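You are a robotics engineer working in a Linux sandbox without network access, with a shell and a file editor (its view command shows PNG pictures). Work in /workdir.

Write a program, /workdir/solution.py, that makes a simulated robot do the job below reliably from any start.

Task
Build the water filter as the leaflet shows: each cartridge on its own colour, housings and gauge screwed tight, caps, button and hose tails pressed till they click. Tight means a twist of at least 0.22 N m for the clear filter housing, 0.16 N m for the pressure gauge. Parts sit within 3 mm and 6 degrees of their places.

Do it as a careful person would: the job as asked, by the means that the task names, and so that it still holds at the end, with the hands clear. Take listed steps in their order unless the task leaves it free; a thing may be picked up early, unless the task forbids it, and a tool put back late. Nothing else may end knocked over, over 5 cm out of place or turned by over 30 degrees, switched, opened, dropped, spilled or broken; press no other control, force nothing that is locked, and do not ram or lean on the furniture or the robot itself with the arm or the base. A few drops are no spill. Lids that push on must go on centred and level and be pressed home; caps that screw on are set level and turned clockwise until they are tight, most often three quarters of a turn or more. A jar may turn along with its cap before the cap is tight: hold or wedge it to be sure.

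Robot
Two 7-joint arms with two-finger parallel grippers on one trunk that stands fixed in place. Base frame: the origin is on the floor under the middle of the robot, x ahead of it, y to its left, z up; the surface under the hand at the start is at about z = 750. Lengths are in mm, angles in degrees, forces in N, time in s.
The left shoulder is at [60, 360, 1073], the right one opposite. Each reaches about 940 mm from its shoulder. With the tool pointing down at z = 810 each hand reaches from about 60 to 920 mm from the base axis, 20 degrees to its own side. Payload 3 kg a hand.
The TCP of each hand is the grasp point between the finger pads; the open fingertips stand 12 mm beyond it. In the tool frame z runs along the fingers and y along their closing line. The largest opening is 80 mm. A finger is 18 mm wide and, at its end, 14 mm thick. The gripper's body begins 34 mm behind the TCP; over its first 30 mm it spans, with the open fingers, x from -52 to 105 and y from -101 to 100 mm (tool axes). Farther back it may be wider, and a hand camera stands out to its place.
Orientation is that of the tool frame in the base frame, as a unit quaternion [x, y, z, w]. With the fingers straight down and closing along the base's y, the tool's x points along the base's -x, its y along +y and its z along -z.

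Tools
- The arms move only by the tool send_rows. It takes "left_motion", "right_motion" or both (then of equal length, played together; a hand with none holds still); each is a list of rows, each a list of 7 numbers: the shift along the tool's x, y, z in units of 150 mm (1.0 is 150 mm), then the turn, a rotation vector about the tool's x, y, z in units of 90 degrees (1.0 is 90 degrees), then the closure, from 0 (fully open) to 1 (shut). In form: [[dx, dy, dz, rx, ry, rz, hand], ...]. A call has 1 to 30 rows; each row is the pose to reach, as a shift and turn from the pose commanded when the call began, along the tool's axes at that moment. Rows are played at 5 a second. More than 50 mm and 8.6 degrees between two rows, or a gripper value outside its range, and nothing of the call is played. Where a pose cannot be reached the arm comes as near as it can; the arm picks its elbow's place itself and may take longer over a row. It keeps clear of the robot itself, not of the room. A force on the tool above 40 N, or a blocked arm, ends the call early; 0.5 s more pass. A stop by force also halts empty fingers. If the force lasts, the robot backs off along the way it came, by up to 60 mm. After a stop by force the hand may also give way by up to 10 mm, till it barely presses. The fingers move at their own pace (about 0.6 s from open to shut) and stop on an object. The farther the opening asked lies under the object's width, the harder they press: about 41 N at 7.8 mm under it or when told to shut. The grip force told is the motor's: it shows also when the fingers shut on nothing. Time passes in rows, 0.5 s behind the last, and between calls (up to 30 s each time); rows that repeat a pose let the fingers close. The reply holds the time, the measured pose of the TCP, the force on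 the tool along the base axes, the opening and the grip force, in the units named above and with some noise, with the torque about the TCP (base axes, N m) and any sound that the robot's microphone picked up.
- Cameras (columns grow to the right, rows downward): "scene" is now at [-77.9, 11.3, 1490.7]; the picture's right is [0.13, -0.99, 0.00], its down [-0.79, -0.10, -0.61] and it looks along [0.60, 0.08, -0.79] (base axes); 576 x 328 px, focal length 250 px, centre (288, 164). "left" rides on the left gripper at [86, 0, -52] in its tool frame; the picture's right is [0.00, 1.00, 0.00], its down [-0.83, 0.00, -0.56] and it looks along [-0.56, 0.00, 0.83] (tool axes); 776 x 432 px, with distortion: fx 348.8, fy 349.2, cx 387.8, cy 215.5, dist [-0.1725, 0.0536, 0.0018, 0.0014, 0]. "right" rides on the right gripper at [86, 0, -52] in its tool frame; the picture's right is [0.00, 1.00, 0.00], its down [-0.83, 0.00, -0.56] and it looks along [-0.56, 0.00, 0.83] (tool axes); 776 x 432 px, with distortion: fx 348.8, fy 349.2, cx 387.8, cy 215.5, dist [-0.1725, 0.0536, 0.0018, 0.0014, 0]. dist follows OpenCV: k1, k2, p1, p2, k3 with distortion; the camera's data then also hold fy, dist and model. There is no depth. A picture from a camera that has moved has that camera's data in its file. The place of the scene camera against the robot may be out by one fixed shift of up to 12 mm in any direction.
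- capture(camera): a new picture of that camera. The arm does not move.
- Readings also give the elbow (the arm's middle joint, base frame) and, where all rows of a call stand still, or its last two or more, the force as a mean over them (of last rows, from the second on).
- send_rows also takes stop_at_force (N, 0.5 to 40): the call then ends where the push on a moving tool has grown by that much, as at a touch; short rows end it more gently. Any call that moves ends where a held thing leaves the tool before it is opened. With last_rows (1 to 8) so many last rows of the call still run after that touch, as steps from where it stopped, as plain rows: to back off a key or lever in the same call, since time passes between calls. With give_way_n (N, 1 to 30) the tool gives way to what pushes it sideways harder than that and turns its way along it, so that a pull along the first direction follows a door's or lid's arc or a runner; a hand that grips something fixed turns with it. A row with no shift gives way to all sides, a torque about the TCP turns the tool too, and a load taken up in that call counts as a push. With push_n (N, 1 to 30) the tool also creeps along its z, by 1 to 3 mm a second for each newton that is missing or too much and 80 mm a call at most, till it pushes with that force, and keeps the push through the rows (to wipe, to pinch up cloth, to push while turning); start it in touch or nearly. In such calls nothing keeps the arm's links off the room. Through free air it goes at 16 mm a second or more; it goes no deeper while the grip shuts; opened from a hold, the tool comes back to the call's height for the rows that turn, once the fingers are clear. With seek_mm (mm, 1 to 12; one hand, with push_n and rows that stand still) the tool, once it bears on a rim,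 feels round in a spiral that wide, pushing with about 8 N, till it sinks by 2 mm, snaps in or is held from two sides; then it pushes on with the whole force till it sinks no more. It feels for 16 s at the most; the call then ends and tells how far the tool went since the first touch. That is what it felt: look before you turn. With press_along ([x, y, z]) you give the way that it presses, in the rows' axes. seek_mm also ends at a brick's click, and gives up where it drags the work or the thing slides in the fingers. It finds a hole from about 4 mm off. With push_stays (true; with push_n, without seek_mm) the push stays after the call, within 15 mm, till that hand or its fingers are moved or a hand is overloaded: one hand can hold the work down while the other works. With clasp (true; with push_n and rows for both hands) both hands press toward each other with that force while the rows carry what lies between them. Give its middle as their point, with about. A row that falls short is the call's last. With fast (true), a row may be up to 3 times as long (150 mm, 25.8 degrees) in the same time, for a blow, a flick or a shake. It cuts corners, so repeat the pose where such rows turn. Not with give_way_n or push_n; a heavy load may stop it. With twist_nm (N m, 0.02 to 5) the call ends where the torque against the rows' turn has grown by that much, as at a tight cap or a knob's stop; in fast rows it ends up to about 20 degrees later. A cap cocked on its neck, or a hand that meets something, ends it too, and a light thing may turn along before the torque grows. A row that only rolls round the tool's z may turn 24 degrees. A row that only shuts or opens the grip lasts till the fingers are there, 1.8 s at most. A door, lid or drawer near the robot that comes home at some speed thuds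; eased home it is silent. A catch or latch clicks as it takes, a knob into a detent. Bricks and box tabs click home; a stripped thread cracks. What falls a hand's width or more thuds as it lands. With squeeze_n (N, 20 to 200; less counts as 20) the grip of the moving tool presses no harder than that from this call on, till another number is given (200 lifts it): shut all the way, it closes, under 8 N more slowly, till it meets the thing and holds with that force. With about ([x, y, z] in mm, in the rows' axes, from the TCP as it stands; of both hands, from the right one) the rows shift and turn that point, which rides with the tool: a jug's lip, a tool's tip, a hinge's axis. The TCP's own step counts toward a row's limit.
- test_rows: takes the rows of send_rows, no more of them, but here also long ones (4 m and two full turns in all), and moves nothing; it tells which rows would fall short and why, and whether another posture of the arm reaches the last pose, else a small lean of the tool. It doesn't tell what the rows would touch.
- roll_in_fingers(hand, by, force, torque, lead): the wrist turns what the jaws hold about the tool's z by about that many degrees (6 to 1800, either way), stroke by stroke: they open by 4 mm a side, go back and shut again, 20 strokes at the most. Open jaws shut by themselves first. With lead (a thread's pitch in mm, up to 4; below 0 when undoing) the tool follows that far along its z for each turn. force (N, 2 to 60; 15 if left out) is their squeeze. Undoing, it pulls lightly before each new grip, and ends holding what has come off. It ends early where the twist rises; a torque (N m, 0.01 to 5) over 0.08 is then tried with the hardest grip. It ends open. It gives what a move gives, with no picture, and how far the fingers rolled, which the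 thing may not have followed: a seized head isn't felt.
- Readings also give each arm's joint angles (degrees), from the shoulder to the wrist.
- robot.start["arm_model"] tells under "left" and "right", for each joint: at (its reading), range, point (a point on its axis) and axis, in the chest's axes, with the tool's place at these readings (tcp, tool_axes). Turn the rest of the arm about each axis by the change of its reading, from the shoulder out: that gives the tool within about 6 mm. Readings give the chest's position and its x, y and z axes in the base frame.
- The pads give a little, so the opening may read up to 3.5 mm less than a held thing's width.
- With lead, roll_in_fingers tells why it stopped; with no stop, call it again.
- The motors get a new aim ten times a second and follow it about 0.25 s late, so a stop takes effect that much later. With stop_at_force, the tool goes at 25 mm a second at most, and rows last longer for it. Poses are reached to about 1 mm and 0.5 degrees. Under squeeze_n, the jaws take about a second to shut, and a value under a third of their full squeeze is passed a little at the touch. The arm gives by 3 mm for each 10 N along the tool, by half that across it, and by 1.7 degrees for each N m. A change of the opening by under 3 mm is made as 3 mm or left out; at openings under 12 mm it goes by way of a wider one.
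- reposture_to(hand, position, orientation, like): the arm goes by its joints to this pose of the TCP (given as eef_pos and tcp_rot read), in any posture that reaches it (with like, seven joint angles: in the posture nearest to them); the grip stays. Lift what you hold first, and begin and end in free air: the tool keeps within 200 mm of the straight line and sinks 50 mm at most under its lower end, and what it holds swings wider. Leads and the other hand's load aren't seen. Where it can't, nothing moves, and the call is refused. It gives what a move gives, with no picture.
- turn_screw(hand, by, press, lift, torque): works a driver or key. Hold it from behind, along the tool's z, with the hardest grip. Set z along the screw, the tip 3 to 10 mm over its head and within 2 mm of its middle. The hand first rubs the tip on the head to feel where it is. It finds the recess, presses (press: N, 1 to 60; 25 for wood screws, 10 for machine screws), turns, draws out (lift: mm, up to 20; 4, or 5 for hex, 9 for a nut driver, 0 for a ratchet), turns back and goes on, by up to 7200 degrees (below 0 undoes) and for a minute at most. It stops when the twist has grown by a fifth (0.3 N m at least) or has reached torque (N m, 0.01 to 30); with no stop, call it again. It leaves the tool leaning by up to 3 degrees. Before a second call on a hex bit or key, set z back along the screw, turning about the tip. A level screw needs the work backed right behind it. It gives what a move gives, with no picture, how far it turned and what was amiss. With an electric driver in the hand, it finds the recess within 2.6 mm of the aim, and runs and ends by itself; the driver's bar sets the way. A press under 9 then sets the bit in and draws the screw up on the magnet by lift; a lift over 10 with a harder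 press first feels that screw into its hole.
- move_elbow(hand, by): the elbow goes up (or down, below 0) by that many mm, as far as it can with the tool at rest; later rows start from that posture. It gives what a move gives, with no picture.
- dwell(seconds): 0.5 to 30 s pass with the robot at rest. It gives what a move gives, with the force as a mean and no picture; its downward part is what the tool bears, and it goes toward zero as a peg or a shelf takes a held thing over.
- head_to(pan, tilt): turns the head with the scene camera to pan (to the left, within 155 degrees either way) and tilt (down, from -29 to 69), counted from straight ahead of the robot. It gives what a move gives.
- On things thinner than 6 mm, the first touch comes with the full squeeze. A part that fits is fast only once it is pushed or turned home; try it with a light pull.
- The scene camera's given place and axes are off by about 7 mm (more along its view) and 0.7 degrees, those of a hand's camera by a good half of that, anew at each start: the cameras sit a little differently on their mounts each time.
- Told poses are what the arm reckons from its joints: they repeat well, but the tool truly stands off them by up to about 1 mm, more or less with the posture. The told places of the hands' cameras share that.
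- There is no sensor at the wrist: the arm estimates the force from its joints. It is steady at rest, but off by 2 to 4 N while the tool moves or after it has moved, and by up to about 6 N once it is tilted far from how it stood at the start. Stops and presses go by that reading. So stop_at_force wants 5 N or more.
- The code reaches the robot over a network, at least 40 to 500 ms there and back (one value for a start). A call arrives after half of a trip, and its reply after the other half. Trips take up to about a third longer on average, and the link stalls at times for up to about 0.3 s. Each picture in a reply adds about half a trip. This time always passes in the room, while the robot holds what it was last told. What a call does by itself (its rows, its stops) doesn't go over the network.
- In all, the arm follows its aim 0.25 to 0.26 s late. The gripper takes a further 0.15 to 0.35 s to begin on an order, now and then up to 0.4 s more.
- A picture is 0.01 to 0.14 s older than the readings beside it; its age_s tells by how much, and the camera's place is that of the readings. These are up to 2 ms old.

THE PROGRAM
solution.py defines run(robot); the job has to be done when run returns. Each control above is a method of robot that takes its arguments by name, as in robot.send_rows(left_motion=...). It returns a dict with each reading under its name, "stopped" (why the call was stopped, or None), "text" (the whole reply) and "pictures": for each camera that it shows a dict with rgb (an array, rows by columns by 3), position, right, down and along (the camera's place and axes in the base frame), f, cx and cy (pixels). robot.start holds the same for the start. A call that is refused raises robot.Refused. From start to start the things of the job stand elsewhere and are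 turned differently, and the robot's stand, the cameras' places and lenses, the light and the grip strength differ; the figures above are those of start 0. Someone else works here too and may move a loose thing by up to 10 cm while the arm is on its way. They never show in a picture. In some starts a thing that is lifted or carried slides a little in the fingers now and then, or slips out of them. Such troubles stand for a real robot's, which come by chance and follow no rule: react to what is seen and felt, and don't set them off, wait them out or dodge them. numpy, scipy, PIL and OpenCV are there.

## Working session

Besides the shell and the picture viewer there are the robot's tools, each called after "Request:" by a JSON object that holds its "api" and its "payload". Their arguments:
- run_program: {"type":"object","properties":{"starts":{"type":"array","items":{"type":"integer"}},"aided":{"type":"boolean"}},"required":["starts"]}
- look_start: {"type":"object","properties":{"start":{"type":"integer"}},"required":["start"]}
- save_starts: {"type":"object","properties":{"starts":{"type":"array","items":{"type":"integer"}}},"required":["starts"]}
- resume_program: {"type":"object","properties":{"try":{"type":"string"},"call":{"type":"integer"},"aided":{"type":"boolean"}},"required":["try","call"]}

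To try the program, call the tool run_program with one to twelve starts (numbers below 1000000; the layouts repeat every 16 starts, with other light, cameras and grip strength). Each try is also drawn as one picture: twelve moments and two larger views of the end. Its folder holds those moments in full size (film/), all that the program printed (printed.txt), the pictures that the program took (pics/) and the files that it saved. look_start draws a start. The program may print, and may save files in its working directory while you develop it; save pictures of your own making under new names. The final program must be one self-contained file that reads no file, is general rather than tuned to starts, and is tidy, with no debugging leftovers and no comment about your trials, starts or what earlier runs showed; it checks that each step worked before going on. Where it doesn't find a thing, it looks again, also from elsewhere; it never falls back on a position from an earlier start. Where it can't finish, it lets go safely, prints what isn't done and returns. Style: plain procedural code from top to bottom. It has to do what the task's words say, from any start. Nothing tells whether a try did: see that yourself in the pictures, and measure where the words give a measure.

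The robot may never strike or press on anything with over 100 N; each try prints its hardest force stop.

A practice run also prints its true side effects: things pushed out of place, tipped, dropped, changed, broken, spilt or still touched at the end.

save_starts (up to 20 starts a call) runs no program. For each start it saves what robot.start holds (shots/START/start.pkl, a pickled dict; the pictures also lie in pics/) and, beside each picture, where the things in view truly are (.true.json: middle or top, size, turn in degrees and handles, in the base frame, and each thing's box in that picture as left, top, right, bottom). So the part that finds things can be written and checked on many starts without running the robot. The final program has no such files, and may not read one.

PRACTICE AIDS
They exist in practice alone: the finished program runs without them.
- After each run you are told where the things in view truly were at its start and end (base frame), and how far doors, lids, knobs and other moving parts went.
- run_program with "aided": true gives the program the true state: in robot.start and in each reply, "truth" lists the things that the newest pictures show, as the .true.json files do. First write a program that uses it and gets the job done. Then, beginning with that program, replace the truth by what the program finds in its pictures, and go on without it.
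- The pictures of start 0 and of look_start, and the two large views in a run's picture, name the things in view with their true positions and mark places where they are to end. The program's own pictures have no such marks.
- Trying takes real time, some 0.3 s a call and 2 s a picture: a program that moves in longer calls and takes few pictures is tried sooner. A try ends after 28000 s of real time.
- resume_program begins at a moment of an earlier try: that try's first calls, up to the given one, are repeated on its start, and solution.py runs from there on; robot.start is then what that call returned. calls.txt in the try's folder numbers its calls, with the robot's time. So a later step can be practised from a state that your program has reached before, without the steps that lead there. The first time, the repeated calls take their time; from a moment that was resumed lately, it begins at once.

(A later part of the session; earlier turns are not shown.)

```bash
cd /workdir && grep -nE '#|"""' solution.py | grep -iE "start [0-9]|run [0-9]|trial|tried|earlier|debug|truth|aided|TODO"; grep -nE "open\(|pickle|import |truth|time\.sleep" solution.py; sed -n '/^# -* the arms/,/^# -* moving/p' solution.py | head -5; cat src/b_kin.py src/d_cam.py src/f_fit.py | cut -c1-160
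```

```text
1:import cv2
2:import numpy as np
3:from scipy.spatial import cKDTree
4:from scipy.spatial.transform import Rotation

# ---------------------------------------------------------------- arm kinematics

def from_shoulder(hand, points):
    """The level way from this arm's shoulder to the points."""
    return (points - SHOULDER[hand]) * (1, 1, 0)


def forward(hand, q):
    """For joint angles (n, 7): the TCPs, the tool axes, and a point on each joint and its axis."""
    model = S["arms"][hand]
    q = np.radians(np.atleast_2d(q) - model["at"])
    rot, shift = np.tile(np.eye(3), (len(q), 1, 1)), np.tile(S["chest"], (len(q), 1))
    points, axes = [], []
    for j in range(7):
        point, axis = model["point"][j], model["axis"][j]
        points.append(rot @ point + shift)
        axes.append(rot @ axis)
        k = np.array([[0, -axis[2], axis[1]], [axis[2], 0, -axis[0]], [-axis[1], axis[0], 0]])
        rot = rot @ (np.eye(3) + np.sin(q[:, j, None, None]) * k + (1 - np.cos(q[:, j, None, None])) * (k @ k))
        shift = points[-1] - rot @ point
    return rot @ model["tcp"] + shift, rot @ model["tool_axes"].T, np.stack(points, 1), np.stack(axes, 1)


def inverse(hand, p, rot, q, rounds=32):
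    """Joint angles for the poses (n), starting at q, and how awkward each posture is (infinite: out of reach)."""
    low, high = S["arms"][hand]["range"].T
    p, rot = np.reshape(p, (-1, 3)), np.reshape(rot, (-1, 3, 3))
    q = np.array(np.broadcast_to(q, (len(p), 7)), float)
    for step in range(rounds + 1):
        tcp, tool, points, axes = forward(hand, q)
        miss = np.hstack([(p - tcp) / 300, Rotation.from_matrix(rot @ tool.transpose(0, 2, 1)).as_rotvec()])
        if step == rounds:
            break
        jac = np.concatenate([np.cross(axes, tcp[:, None] - points) / 300, axes], 2)
        solver = jac @ np.linalg.inv(jac.transpose(0, 2, 1) @ jac + 4e-4 * np.eye(6))
        drift = np.zeros_like(q)
        if step < rounds - 6:
            drift = 0.25 * (np.exp((low - q) / 18) - np.exp((q - high) / 18))
            drift[:, 2] -= 0.12 * np.radians(q[:, 2])
        miss = miss - np.einsum("nji,nj->ni", jac, drift)
        change = np.degrees(drift + np.einsum("nji,ni->nj", solver, miss))
        change /= np.maximum(1, np.abs(change).max(1, keepdims=True) / 15)
        q = np.clip(q + change, low + 1, high - 1)
    room = np.minimum(q - low, high - q)
    room[:, 3] = np.minimum(room[:, 3], q[:, 3] - 32)
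    awkward = ((np.maximum(30 - room, 0) / 8) ** 2).sum(1) + (q[:, 2] / 15) ** 2
    return q, np.where((np.linalg.norm(miss, axis=1) < 0.004) & (room.min(1) > 4), awkward, np.inf)


def postures(hand, p, rot):
    """The easiest elbow-up posture for each pose, and how awkward it is."""
    p, rot = np.reshape(p, (-1, 3)), np.reshape(rot, (-1, 3, 3))
    low, high = S["arms"][hand]["range"][6]
    ahead, aside, _ = from_shoulder(hand, p).T
    seed = np.tile([0.0, 5, 0, 120, 0, 60, 0], (len(p), 1))
    seed[:, 0] = -SIDE[hand] * np.degrees(np.arctan2(aside, ahead))
    _, tool, _, _ = forward(hand, seed)
    rest = Rotation.from_matrix(tool.transpose(0, 2, 1) @ rot).as_quat()
    roll = SIDE[hand] * -np.degrees(2 * np.arctan2(rest[:, 2], rest[:, 3]))
    seed[:, 6] = np.clip((roll - (low + high) / 2 + 180) % 360 - 180 + (low + high) / 2, low + 5, high - 5)
    return inverse(hand, p, rot, seed)


# ---------------------------------------------------------------- cameras

def make_view(picture, hand=None):
    """A picture with its camera. For a hand camera the tool's pose at the moment of the picture is kept."""
    view = dict(hand=hand, rgb=picture["rgb"], smooth=cv2.GaussianBlur(picture["rgb"].astype(np.float32), (0, 0), 0.7),
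                told=np.array(picture["position"], float),
                told_axes=Rotation.from_matrix(np.array([picture[k] for k in ("right", "down", "along")]).T).as_matrix(),
                focal=np.array([picture["f"], picture.get("fy", picture["f"])]),
                centre=np.array([picture["cx"], picture["cy"]]) - 0.5,
                dist=np.array(picture.get("dist", np.zeros(5)), float))
    if hand:
        place, axes = S["mount"][hand]
        view["tool_axes"] = view["told_axes"] @ axes.T
        view["tcp"] = view["told"] - view["tool_axes"] @ place
        view["gap"] = float(reading(hand, "opening"))
    return correct(view, S["fix"].get(hand, np.zeros(6)))


def correct(view, fix):
    """Shift (mm) and turn (degrees) the camera from its told place, in its own axes."""
    view["eye"] = view["told"] + view["told_axes"] @ fix[:3]
    view["axes"] = view["told_axes"] @ from_rotvec(fix[3:])
    return view


def project(view, points):
    """Pixels of points (..., 3); what is behind the camera or far aside gets a place outside the picture."""
    c = (points - view["eye"]) @ view["axes"]
    z = np.maximum(c[..., 2], 1e-3)
    x, y = np.clip(c[..., 0] / z, -3, 3), np.clip(c[..., 1] / z, -3, 3)
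    k1, k2, p1, p2, _ = view["dist"]
    r2 = x * x + y * y
    bend = 1 + k1 * r2 + k2 * r2 * r2
    return np.stack([x * bend + 2 * p1 * x * y + p2 * (r2 + 2 * x * x),
                     y * bend + p1 * (r2 + 2 * y * y) + 2 * p2 * x * y], -1) * view["focal"] + view["centre"]


def in_picture(view, px, border=4):
    return ((px > border) & (px < np.array(view["rgb"].shape[1::-1]) - 1 - border)).all(-1)


def camera_rays(view, pixels):
    k = np.array([[view["focal"][0], 0, view["centre"][0]], [0, view["focal"][1], view["centre"][1]], [0, 0, 1]])
    flat = cv2.undistortPointsIter(np.array(pixels, float).reshape(-1, 1, 2), k, view["dist"], None, None,
                                   (cv2.TERM_CRITERIA_COUNT, 25, 0))[:, 0]
    return unit(np.hstack([flat, np.ones((len(flat), 1))]))


def meet(eye_a, ray_a, eye_b, ray_b):
    """For pairs of rays: their miss as an angle, and the point where they come closest."""
    normal, span = np.cross(ray_a, ray_b), eye_b - eye_a
    size = np.maximum((normal * normal).sum(-1), 1e-9)
    far_a, far_b = (np.cross(span, ray_b) * normal).sum(-1) / size, (np.cross(span, ray_a) * normal).sum(-1) / size
    miss = (span * normal).sum(-1) / np.sqrt(size) / np.maximum(np.hypot(far_a, far_b), 50)
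    return miss, (eye_a + ray_a * far_a[:, None] + eye_b + ray_b * far_b[:, None]) / 2


def matched_rays(views):
    """Features seen in two pictures: the numbers of the pictures and the rays in the cameras' axes."""
    sift, found = cv2.SIFT_create(1500, contrastThreshold=0.012, enable_precise_upscale=True), []
    for view in views:
        keys, looks = sift.detectAndCompute(cv2.cvtColor(view["rgb"], cv2.COLOR_RGB2GRAY), None)
        keep = [i for i, key in enumerate(keys) if key.size < 14]
        found.append((camera_rays(view, [keys[i].pt for i in keep]), looks[keep]))
    pairs = []
    for i, a in enumerate(views):
        for j, b in enumerate(views[:i]):
            if np.linalg.norm(a["eye"] - b["eye"]) < 40:
                continue
            best = cv2.BFMatcher().knnMatch(found[i][1], found[j][1], k=2)
            good = np.array([(m.queryIdx, m.trainIdx) for m, n in best if m.distance < 0.75 * n.distance], int).reshape(-1, 2)
            ray_a, ray_b = found[i][0][good[:, 0]], found[j][0][good[:, 1]]
            miss, points = meet(a["eye"], ray_a @ a["axes"].T, b["eye"], ray_b @ b["axes"].T)
            keep = (np.abs(miss) < 0.035) & (points[:, 2] > 700) & (points[:, 2] < np.minimum(a["eye"], b["eye"])[2] - 90)
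            keep &= ((ray_a @ a["axes"].T) * (ray_b @ b["axes"].T)).sum(1) < 0.99
            pairs += [(i, j, *ra, *rb) for ra, rb in zip(ray_a[keep], ray_b[keep])]
    pairs = np.array(pairs).reshape(-1, 8)
    return pairs[:, 0].astype(int), pairs[:, 1].astype(int), pairs[:, 2:5], pairs[:, 5:]


def sample(image, pixels):
    pixels = np.asarray(pixels, np.float32)
    flat = pixels.reshape(-1, 2)
    flat = np.pad(flat, ((0, -len(flat) % 512 or 512 * (len(flat) == 0)), (0, 0))).reshape(-1, 512, 2)
    values = cv2.remap(image, flat, None, cv2.INTER_LINEAR, borderMode=cv2.BORDER_REPLICATE)
    return values.reshape((-1,) + image.shape[2:])[:pixels.size // 2].reshape(pixels.shape[:-1] + image.shape[2:])


def edge_pixels(view, edges):
    """Pixels and outward normals of edge points, each given as (point, step along the edge, step outward)."""
    px = project(view, edges)
    normal = unit(px[:, 1] - px[:, 0])[:, ::-1] * [1, -1]
    return px[:, 0], normal * np.sign(((px[:, 2] - px[:, 0]) * normal).sum(1))[:, None]


def pad_edges(view):
    """The four edges of each black finger pad that the hand's own camera sees well."""
    along, edges = np.linspace(0, 1, 8)[:, None], []
    for side in (-1, 1):
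        for a, b, out in (((8.34, 9.41, -3.6), (8.34, 9.41, 7.9), (0, 1, 0)), ((6.3, 8.06, -5.56), (-6.3, 8.06, -5.56), (0, 1, 0)),
                          ((8.34, 2.5, 9.94), (8.34, 7.9, 9.94), (0, 0, 1)), ((-8.34, 1.5, -5.56), (-8.34, 6.6, -5.56), (-1, 0, 0))):
            p = np.array(a) * (1 - along) + np.array(b) * along + [0, view["gap"] / 2, 0]
            edges.append(np.stack([p, p + 0.02 * (np.array(b) - a), p + 0.3 * np.array(out)], 1) * [1, side, 1])
    return edge_pixels(view, view["tcp"] + np.concatenate(edges) @ view["tool_axes"].T)


def find_pads(views):
    """Where the pads' edges are in the mean of one hand's pictures, in which all but the fingers is blurred."""
    grey = cv2.GaussianBlur(np.mean([view["rgb"].mean(2) for view in views], 0).astype(np.float32) + 1, (0, 0), 1)
    shifts = np.stack(np.meshgrid(np.arange(-45, 46.0), np.arange(-45, 46.0)), -1).reshape(-1, 1, 2)
    steps, found = np.arange(-7, 7.01, 0.25), []
    for px, normal in zip(*(np.split(a, 2) for a in pad_edges(views[0]))):
        bright = lambda out: np.log(sample(grey, px + shifts + out * normal))
        px = px + shifts[(np.minimum(bright(2.5) - bright(-2.5), 0.7) - 0.5 * bright(-4)).mean(1).argmax()]
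        profile = sample(grey, px[:, None] + normal[:, None] * steps[:, None])
        found.append(px + normal * peak_centre(profile[:, 4:] - profile[:, :-4], steps[2:-2])[:, None])
    return np.concatenate(found)


def peak_centre(strength, steps, best=None):
    """For each row, the middle of its highest (or the given) peak."""
    best = strength.argmax(1) if best is None else best
    weight = np.maximum(strength - 0.6 * strength[np.arange(len(best)), best, None], 0) + 1e-9
    weight = weight * (np.abs(steps - steps[best, None]) < 2.1)
    return (weight * steps).sum(1) / weight.sum(1)


def calibrate(views):
    """Find how the hand cameras really sit, from features seen in several pictures and from the finger pads."""
    i, j, ray_a, ray_b = matched_rays(views)
    told, axes = np.array([v["told"] for v in views]), np.array([v["told_axes"] for v in views])
    hand_of = np.array([HANDS.index(v["hand"]) for v in views])
    own = [[v for v in views if v["hand"] == hand] for hand in HANDS]
    pads = [find_pads(group) for group in own]

    def misses(x):
        fixes = x[:12].reshape(2, 6)[hand_of] + x[12:].reshape(-1, 6)
        eyes, turned = told + np.einsum("nij,nj->ni", axes, fixes[:, :3]), axes @ from_rotvec(fixes[:, 3:])
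        miss, points = meet(eyes[i], np.einsum("nij,nj->ni", turned[i], ray_a), eyes[j], np.einsum("nij,nj->ni", turned[j], ray_b))
        rows = [350 * miss]
        for group, found, fix in zip(own, pads, x[:12].reshape(2, 6)):
            px, normal = pad_edges(correct(group[0], fix))
            rows.append(((found - px) * normal).sum(1))
        return np.concatenate(rows), points

    spread = np.r_[np.tile([3, 3, 4, 0.3, 0.3, 0.3], 2), np.tile([0.3, 0.3, 0.3, 0.03, 0.03, 0.03], len(views))]
    x = np.zeros(len(spread))
    for n, scale in enumerate((15, 10, 6, 4, 3, 2, 1.5, 1, 0.7, 0.7, 0.7, 0.7)):
        miss, points = misses(x)
        if n % 4 == 0:
            jac = np.stack([(misses(x + 0.05 * e)[0] - miss) / 0.05 for e in np.eye(len(x))], 1)
        weight = 1 / (scale ** 2 + miss ** 2)
        x -= np.linalg.solve(jac.T @ (jac * weight[:, None]) + np.diag(spread ** -2), jac.T @ (weight * miss) + x / spread ** 2)
    for group, hand, fix in zip(own, HANDS, x[:12].reshape(2, 6)):
        S["fix"][hand] = fix
        for view in group:
            correct(view, fix)
    return points[np.abs(miss[:len(i)]) < 0.7]



# ---------------------------------------------------------------- fitting shapes to pictures

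# Bounds of log(red / green), log(green / blue) and log(brightness), with the mat as the measure of the light.
TINTS = {
    "blue": (-1.3, -0.2, -1.1, -0.28, -1.5, 1.2), "green": (-1.5, -0.25, 0.2, 1.5, -1.5, 1.2),
    "red": (0.7, 2.0, -0.2, 0.45, -1.5, 1.2), "orange": (0.38, 0.9, 0.45, 1.8, -1.2, 1.2),
    "yellow": (0.0, 0.37, 0.58, 2.6, -1.0, 1.2), "brass": (0.0, 0.47, 0.58, 2.4, -1.3, 1.2),
    "white": (-0.06, 0.18, -0.12, 0.22, -0.05, 1.5), "black": (-0.1, 0.25, -0.2, 0.25, -3.0, -0.55),
    "steel": (-0.15, 0.2, -0.15, 0.3, -0.7, 1.2), "mat": (-0.22, 0.0, -0.2, 0.08, -0.9, 0.45),
    "clear": (-0.32, -0.15, -0.22, 0.0, -0.6, 0.5), "olive": (-0.14, 0.03, 0.03, 0.2, -0.5, 0.5),
    "pale": (-0.13, 0.18, -0.13, 0.22, 0.05, 1.5), "wood": (0.1, 0.6, 0.15, 0.7, -1.0, 1.0), "hole": (-2, 2, -2, 3, -3.0, -0.6),
}
SOFTNESS = np.array([0.1, 0.12, 0.3])


def tints_at(view, px):
    rgb = sample(view["smooth"], px) * S["gain"].get(view["hand"], 1.0) + 6
    return np.log(np.stack([rgb[..., 0] / rgb[..., 1], rgb[..., 1] / rgb[..., 2], rgb.mean(-1) / 96], -1))


def likeness(tints, bounds):
    bounds = np.asarray(bounds)
    return np.clip((np.minimum(tints - bounds[..., ::2], bounds[..., 1::2] - tints) / SOFTNESS).min(-1) + 0.5, 0, 1)


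def balance(views, spot):
    """Set each camera's gains so that the mat round this spot gets its usual colour."""
    points = spot + np.stack(np.meshgrid(np.arange(-120, 60, 6), np.arange(-300, 330, 6), 0), -1).reshape(-1, 3)
    for hand in {view["hand"] for view in views}:
        rgb = np.concatenate([sample(view["smooth"], project(view, points))[in_picture(view, project(view, points))]
                              for view in views if view["hand"] == hand]) + 1
        grey = np.abs(np.log(rgb[:, 0] / rgb[:, 2]) + 0.2) < 0.35
        S["gain"][hand] = np.array([80, 90, 100]) / np.median(rgb[grey] if grey.any() else rgb, 0)


def screens(view, things, clear_too=False):
    """The solids that may hide something from this camera: the things and its own fingers."""
    tubes, boxes = solids(things, clear_too)
    return tubes, boxes + [("finger", view["tcp"], view["tool_axes"], np.subtract(low, 1.0), np.add(high, 1.0))
                           for low, high in finger_boxes(view["gap"])]


def edge_points(eye, tubes, boxes):
    """Points on the rims and sides of solids, with the edge's direction and the solid's number."""
    points, along, owner = [], [], []
    for n, (_, foot, axis, inner, outer, length) in enumerate(tubes):
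        toward, side, _ = frame(axis, eye - foot + 1e-3).T
        for radius in (inner, outer)[inner == 0:]:
            angle = np.linspace(0, 2 * np.pi, int(10 + radius), endpoint=False)[:, None] + 0.1
            for z in (0, length)[length < 1:]:
                points.append(foot + axis * z + radius * (toward * np.cos(angle) + side * np.sin(angle)))
                along.append(side * np.cos(angle) - toward * np.sin(angle))
        steps, lean = np.arange(2, length - 1, 2.5 + length / 25)[:, None], min(outer / abs((eye - foot) @ toward), 1)
        for sign in (-1, 1):
            points.append(foot + axis * steps + outer * (toward * lean + side * sign * np.sqrt(1 - lean ** 2)))
            along.append(axis + 0 * steps)
        owner += [n] * (sum(map(len, points)) - len(owner))
    for n, (_, p, rot, low, high) in enumerate(boxes):
        k = int(high[0] == HALF_X)
        steps = np.arange(low[k] + 4, high[k], 9.0)[:, None]
        for across in (low[1 - k], high[1 - k]):
            for z in (low[2], high[2]):
                points.append(p + rot[:, k] * steps + rot[:, 1 - k] * across + rot[:, 2] * z)
                along.append(rot[:, k] + 0 * steps)
        owner += [n - len(boxes)] * (sum(map(len, points)) - len(owner))
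    return np.concatenate(points), np.concatenate(along), np.array(owner)


def outline(view, thing, hiding):
    """The thing's edges that this camera sees: points, outward normals, colours, and which of them are mere shading.
    Once mounted, the button counts as a mark on the base."""
    blurred = thing["kind"] == "gauge" and np.linalg.norm(thing["p"] - view["eye"]) > 260
    marks = [part for part in riders(thing) if part["kind"] == "button"]
    tubes, boxes = solids([dict(thing, kind="far gauge") if blurred else thing] + marks)
    points, along, owner = edge_points(view["eye"], tubes, boxes)
    keep = in_picture(view, project(view, points), 6)
    points, along, owner = points[keep], along[keep], owner[keep]
    tubes, boxes = tubes + hiding[0], hiding[1] + boxes
    owner = owner % (len(tubes) + len(boxes))
    colours = np.array([solid[0] for solid in tubes + boxes] + ["none"])
    far, normal = np.linalg.norm(points - view["eye"], axis=1), unit(np.cross(along, points - view["eye"]))
    aside = normal * (far / view["focal"][0])[:, None]
    met, depth = cast(view["eye"], np.concatenate([points + k * aside for k in (-0.4, 0.4, -2.5, 2.5)]), tubes, boxes)
    met, depth = met.reshape(4, -1), depth.reshape(4, -1)
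    flip = met[0] != owner
    met, normal = np.where(flip, met[[1, 0, 3, 2]], met), np.where(flip[:, None], -normal, normal)
    seen, hidden = colours[met], far - np.where(flip, depth[[1, 0]], depth[:2])
    crease = (met == owner).all(0) & (hidden < 1.5).all(0) & (thing["kind"] not in ("base", "ring"))
    keep = (met[0] == owner) & (seen[0] != seen[1]) & (hidden[1] < 3) & (seen[2] == seen[0]) & (seen[3] != "finger") | crease
    return points[keep], normal[keep], seen[0][keep], (crease | (seen[0] == "steel"))[keep]


def measure(view, points, normal, colours, shading, reach):
    """For each edge point: how far out (mm) the picture has the edge, px per mm there, and how well it shows (0 to 1)."""
    px = project(view, points)
    out = project(view, points + normal) - px
    scale, steps = np.linalg.norm(out, axis=1), np.arange(-reach - 2, reach + 2.1, 0.5)
    line_px = px[:, None] + (out / scale[:, None])[:, None] * steps[:, None]
    like = likeness(tints_at(view, line_px), np.array([TINTS[c] for c in colours])[:, None])
    rgb = sample(view["smooth"], line_px)
    slope = np.linalg.norm(rgb[:, 5:-3] - rgb[:, 3:-5], axis=-1)
    contrast = np.linalg.norm(rgb[:, 6:-2] - rgb[:, 2:-6], axis=-1) / (np.linalg.norm(rgb[:, 4:-4], axis=-1) + 20)
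    beyond = np.where(shading[:, None], np.where(colours[:, None] == "steel", 0.7, like[:, 8:]), 1.15 - like[:, 8:])
    worth = np.minimum(contrast, 0.25) * 4 * (0.15 + like[:, :-8]) * beyond / 1.32
    steps, rows = steps[4:-4], np.arange(len(px))
    best = (worth * np.exp(-0.5 * (steps / reach) ** 2) * (slope + 1) ** 0.3).argmax(1)
    best = np.where(np.abs(steps - steps[best, None]) < 1.1, slope, 0).argmax(1)
    return peak_centre(slope, steps, best) / scale, scale, worth[rows, best]


def others(thing, view):
    """The solids in front of which or behind which the thing may lie in this view."""
    span = lambda one: np.degrees((height_of(one["kind"]) / 2 + (125 if one["kind"] == "base" else 30))
                                  / np.linalg.norm(middle(one) - view["eye"]))
    near = [other for other in S["things"] if other is not thing and other["on"] != thing["kind"]
            and span(other) + span(thing) > angle_between(middle(other) - view["eye"], middle(thing) - view["eye"])]
    return screens(view, near + [part for part in riders(thing) if part["kind"] != "button"], thing["kind"] == "base")


def displace(thing, pivot, shift, rot):
    thing["p"], thing["rot"] = pivot + shift + rot @ (thing["p"] - pivot), rot @ thing["rot"]


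def fit(thing, views, spread, axes=np.eye(3), reaches=(8, 5, 3, 2, 2)):
    """Move the thing so that its edges lie on the pictures' edges. The spread (mm and degrees, in these axes) tells
    how far it may be from where it is thought to be. Notes the share of its outline that was found, and the evidence."""
    hiding, whole = [others(thing, view) for view in views], np.zeros(6)
    both = np.kron(np.eye(2), axes)
    prior = both @ np.diag(np.array(spread, float) ** -2) @ both.T
    thing.update(score=0.0, evidence=0.0)
    for reach in reaches:
        pivot, rows = middle(thing), [np.zeros((0, 9))]
        for view, screen in zip(views, hiding):
            points, normal, colours, shading = outline(view, thing, screen)
            if len(points):
                out, scale, worth = measure(view, points, normal, colours, shading, reach)
                jac = np.hstack([normal, np.radians(np.cross(points - pivot, normal))])
                rows.append(np.column_stack([jac * scale[:, None], out * scale, worth, shading]))
        rows, step = np.concatenate(rows), np.zeros(6)
        jac, miss, worth, clear = rows[:, :6], rows[:, 6], rows[:, 7], rows[:, 8] == 0
        if clear.sum() < 6:
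            return thing
        for width in (1.0, 0.6, 0.4, 0.3):
            weight = worth / (1 + ((miss - jac @ step) / (width * reach)) ** 2) ** 2
            step = np.linalg.solve(jac.T @ (jac * weight[:, None]) + prior, jac.T @ (weight * miss) - prior @ whole)
        displace(thing, pivot, step[:3], from_rotvec(step[3:]))
        whole += step
    found = worth * np.exp(-0.5 * (miss - jac @ step) ** 2)
    thing.update(score=float(found[clear].sum() / (clear.sum() + 4)), evidence=float((found - np.where(clear, 0.3, 0.12)).sum()))
    return thing
```

```bash
cd /workdir; cmp solution.py final_034.py
```

```text
(no output)
```

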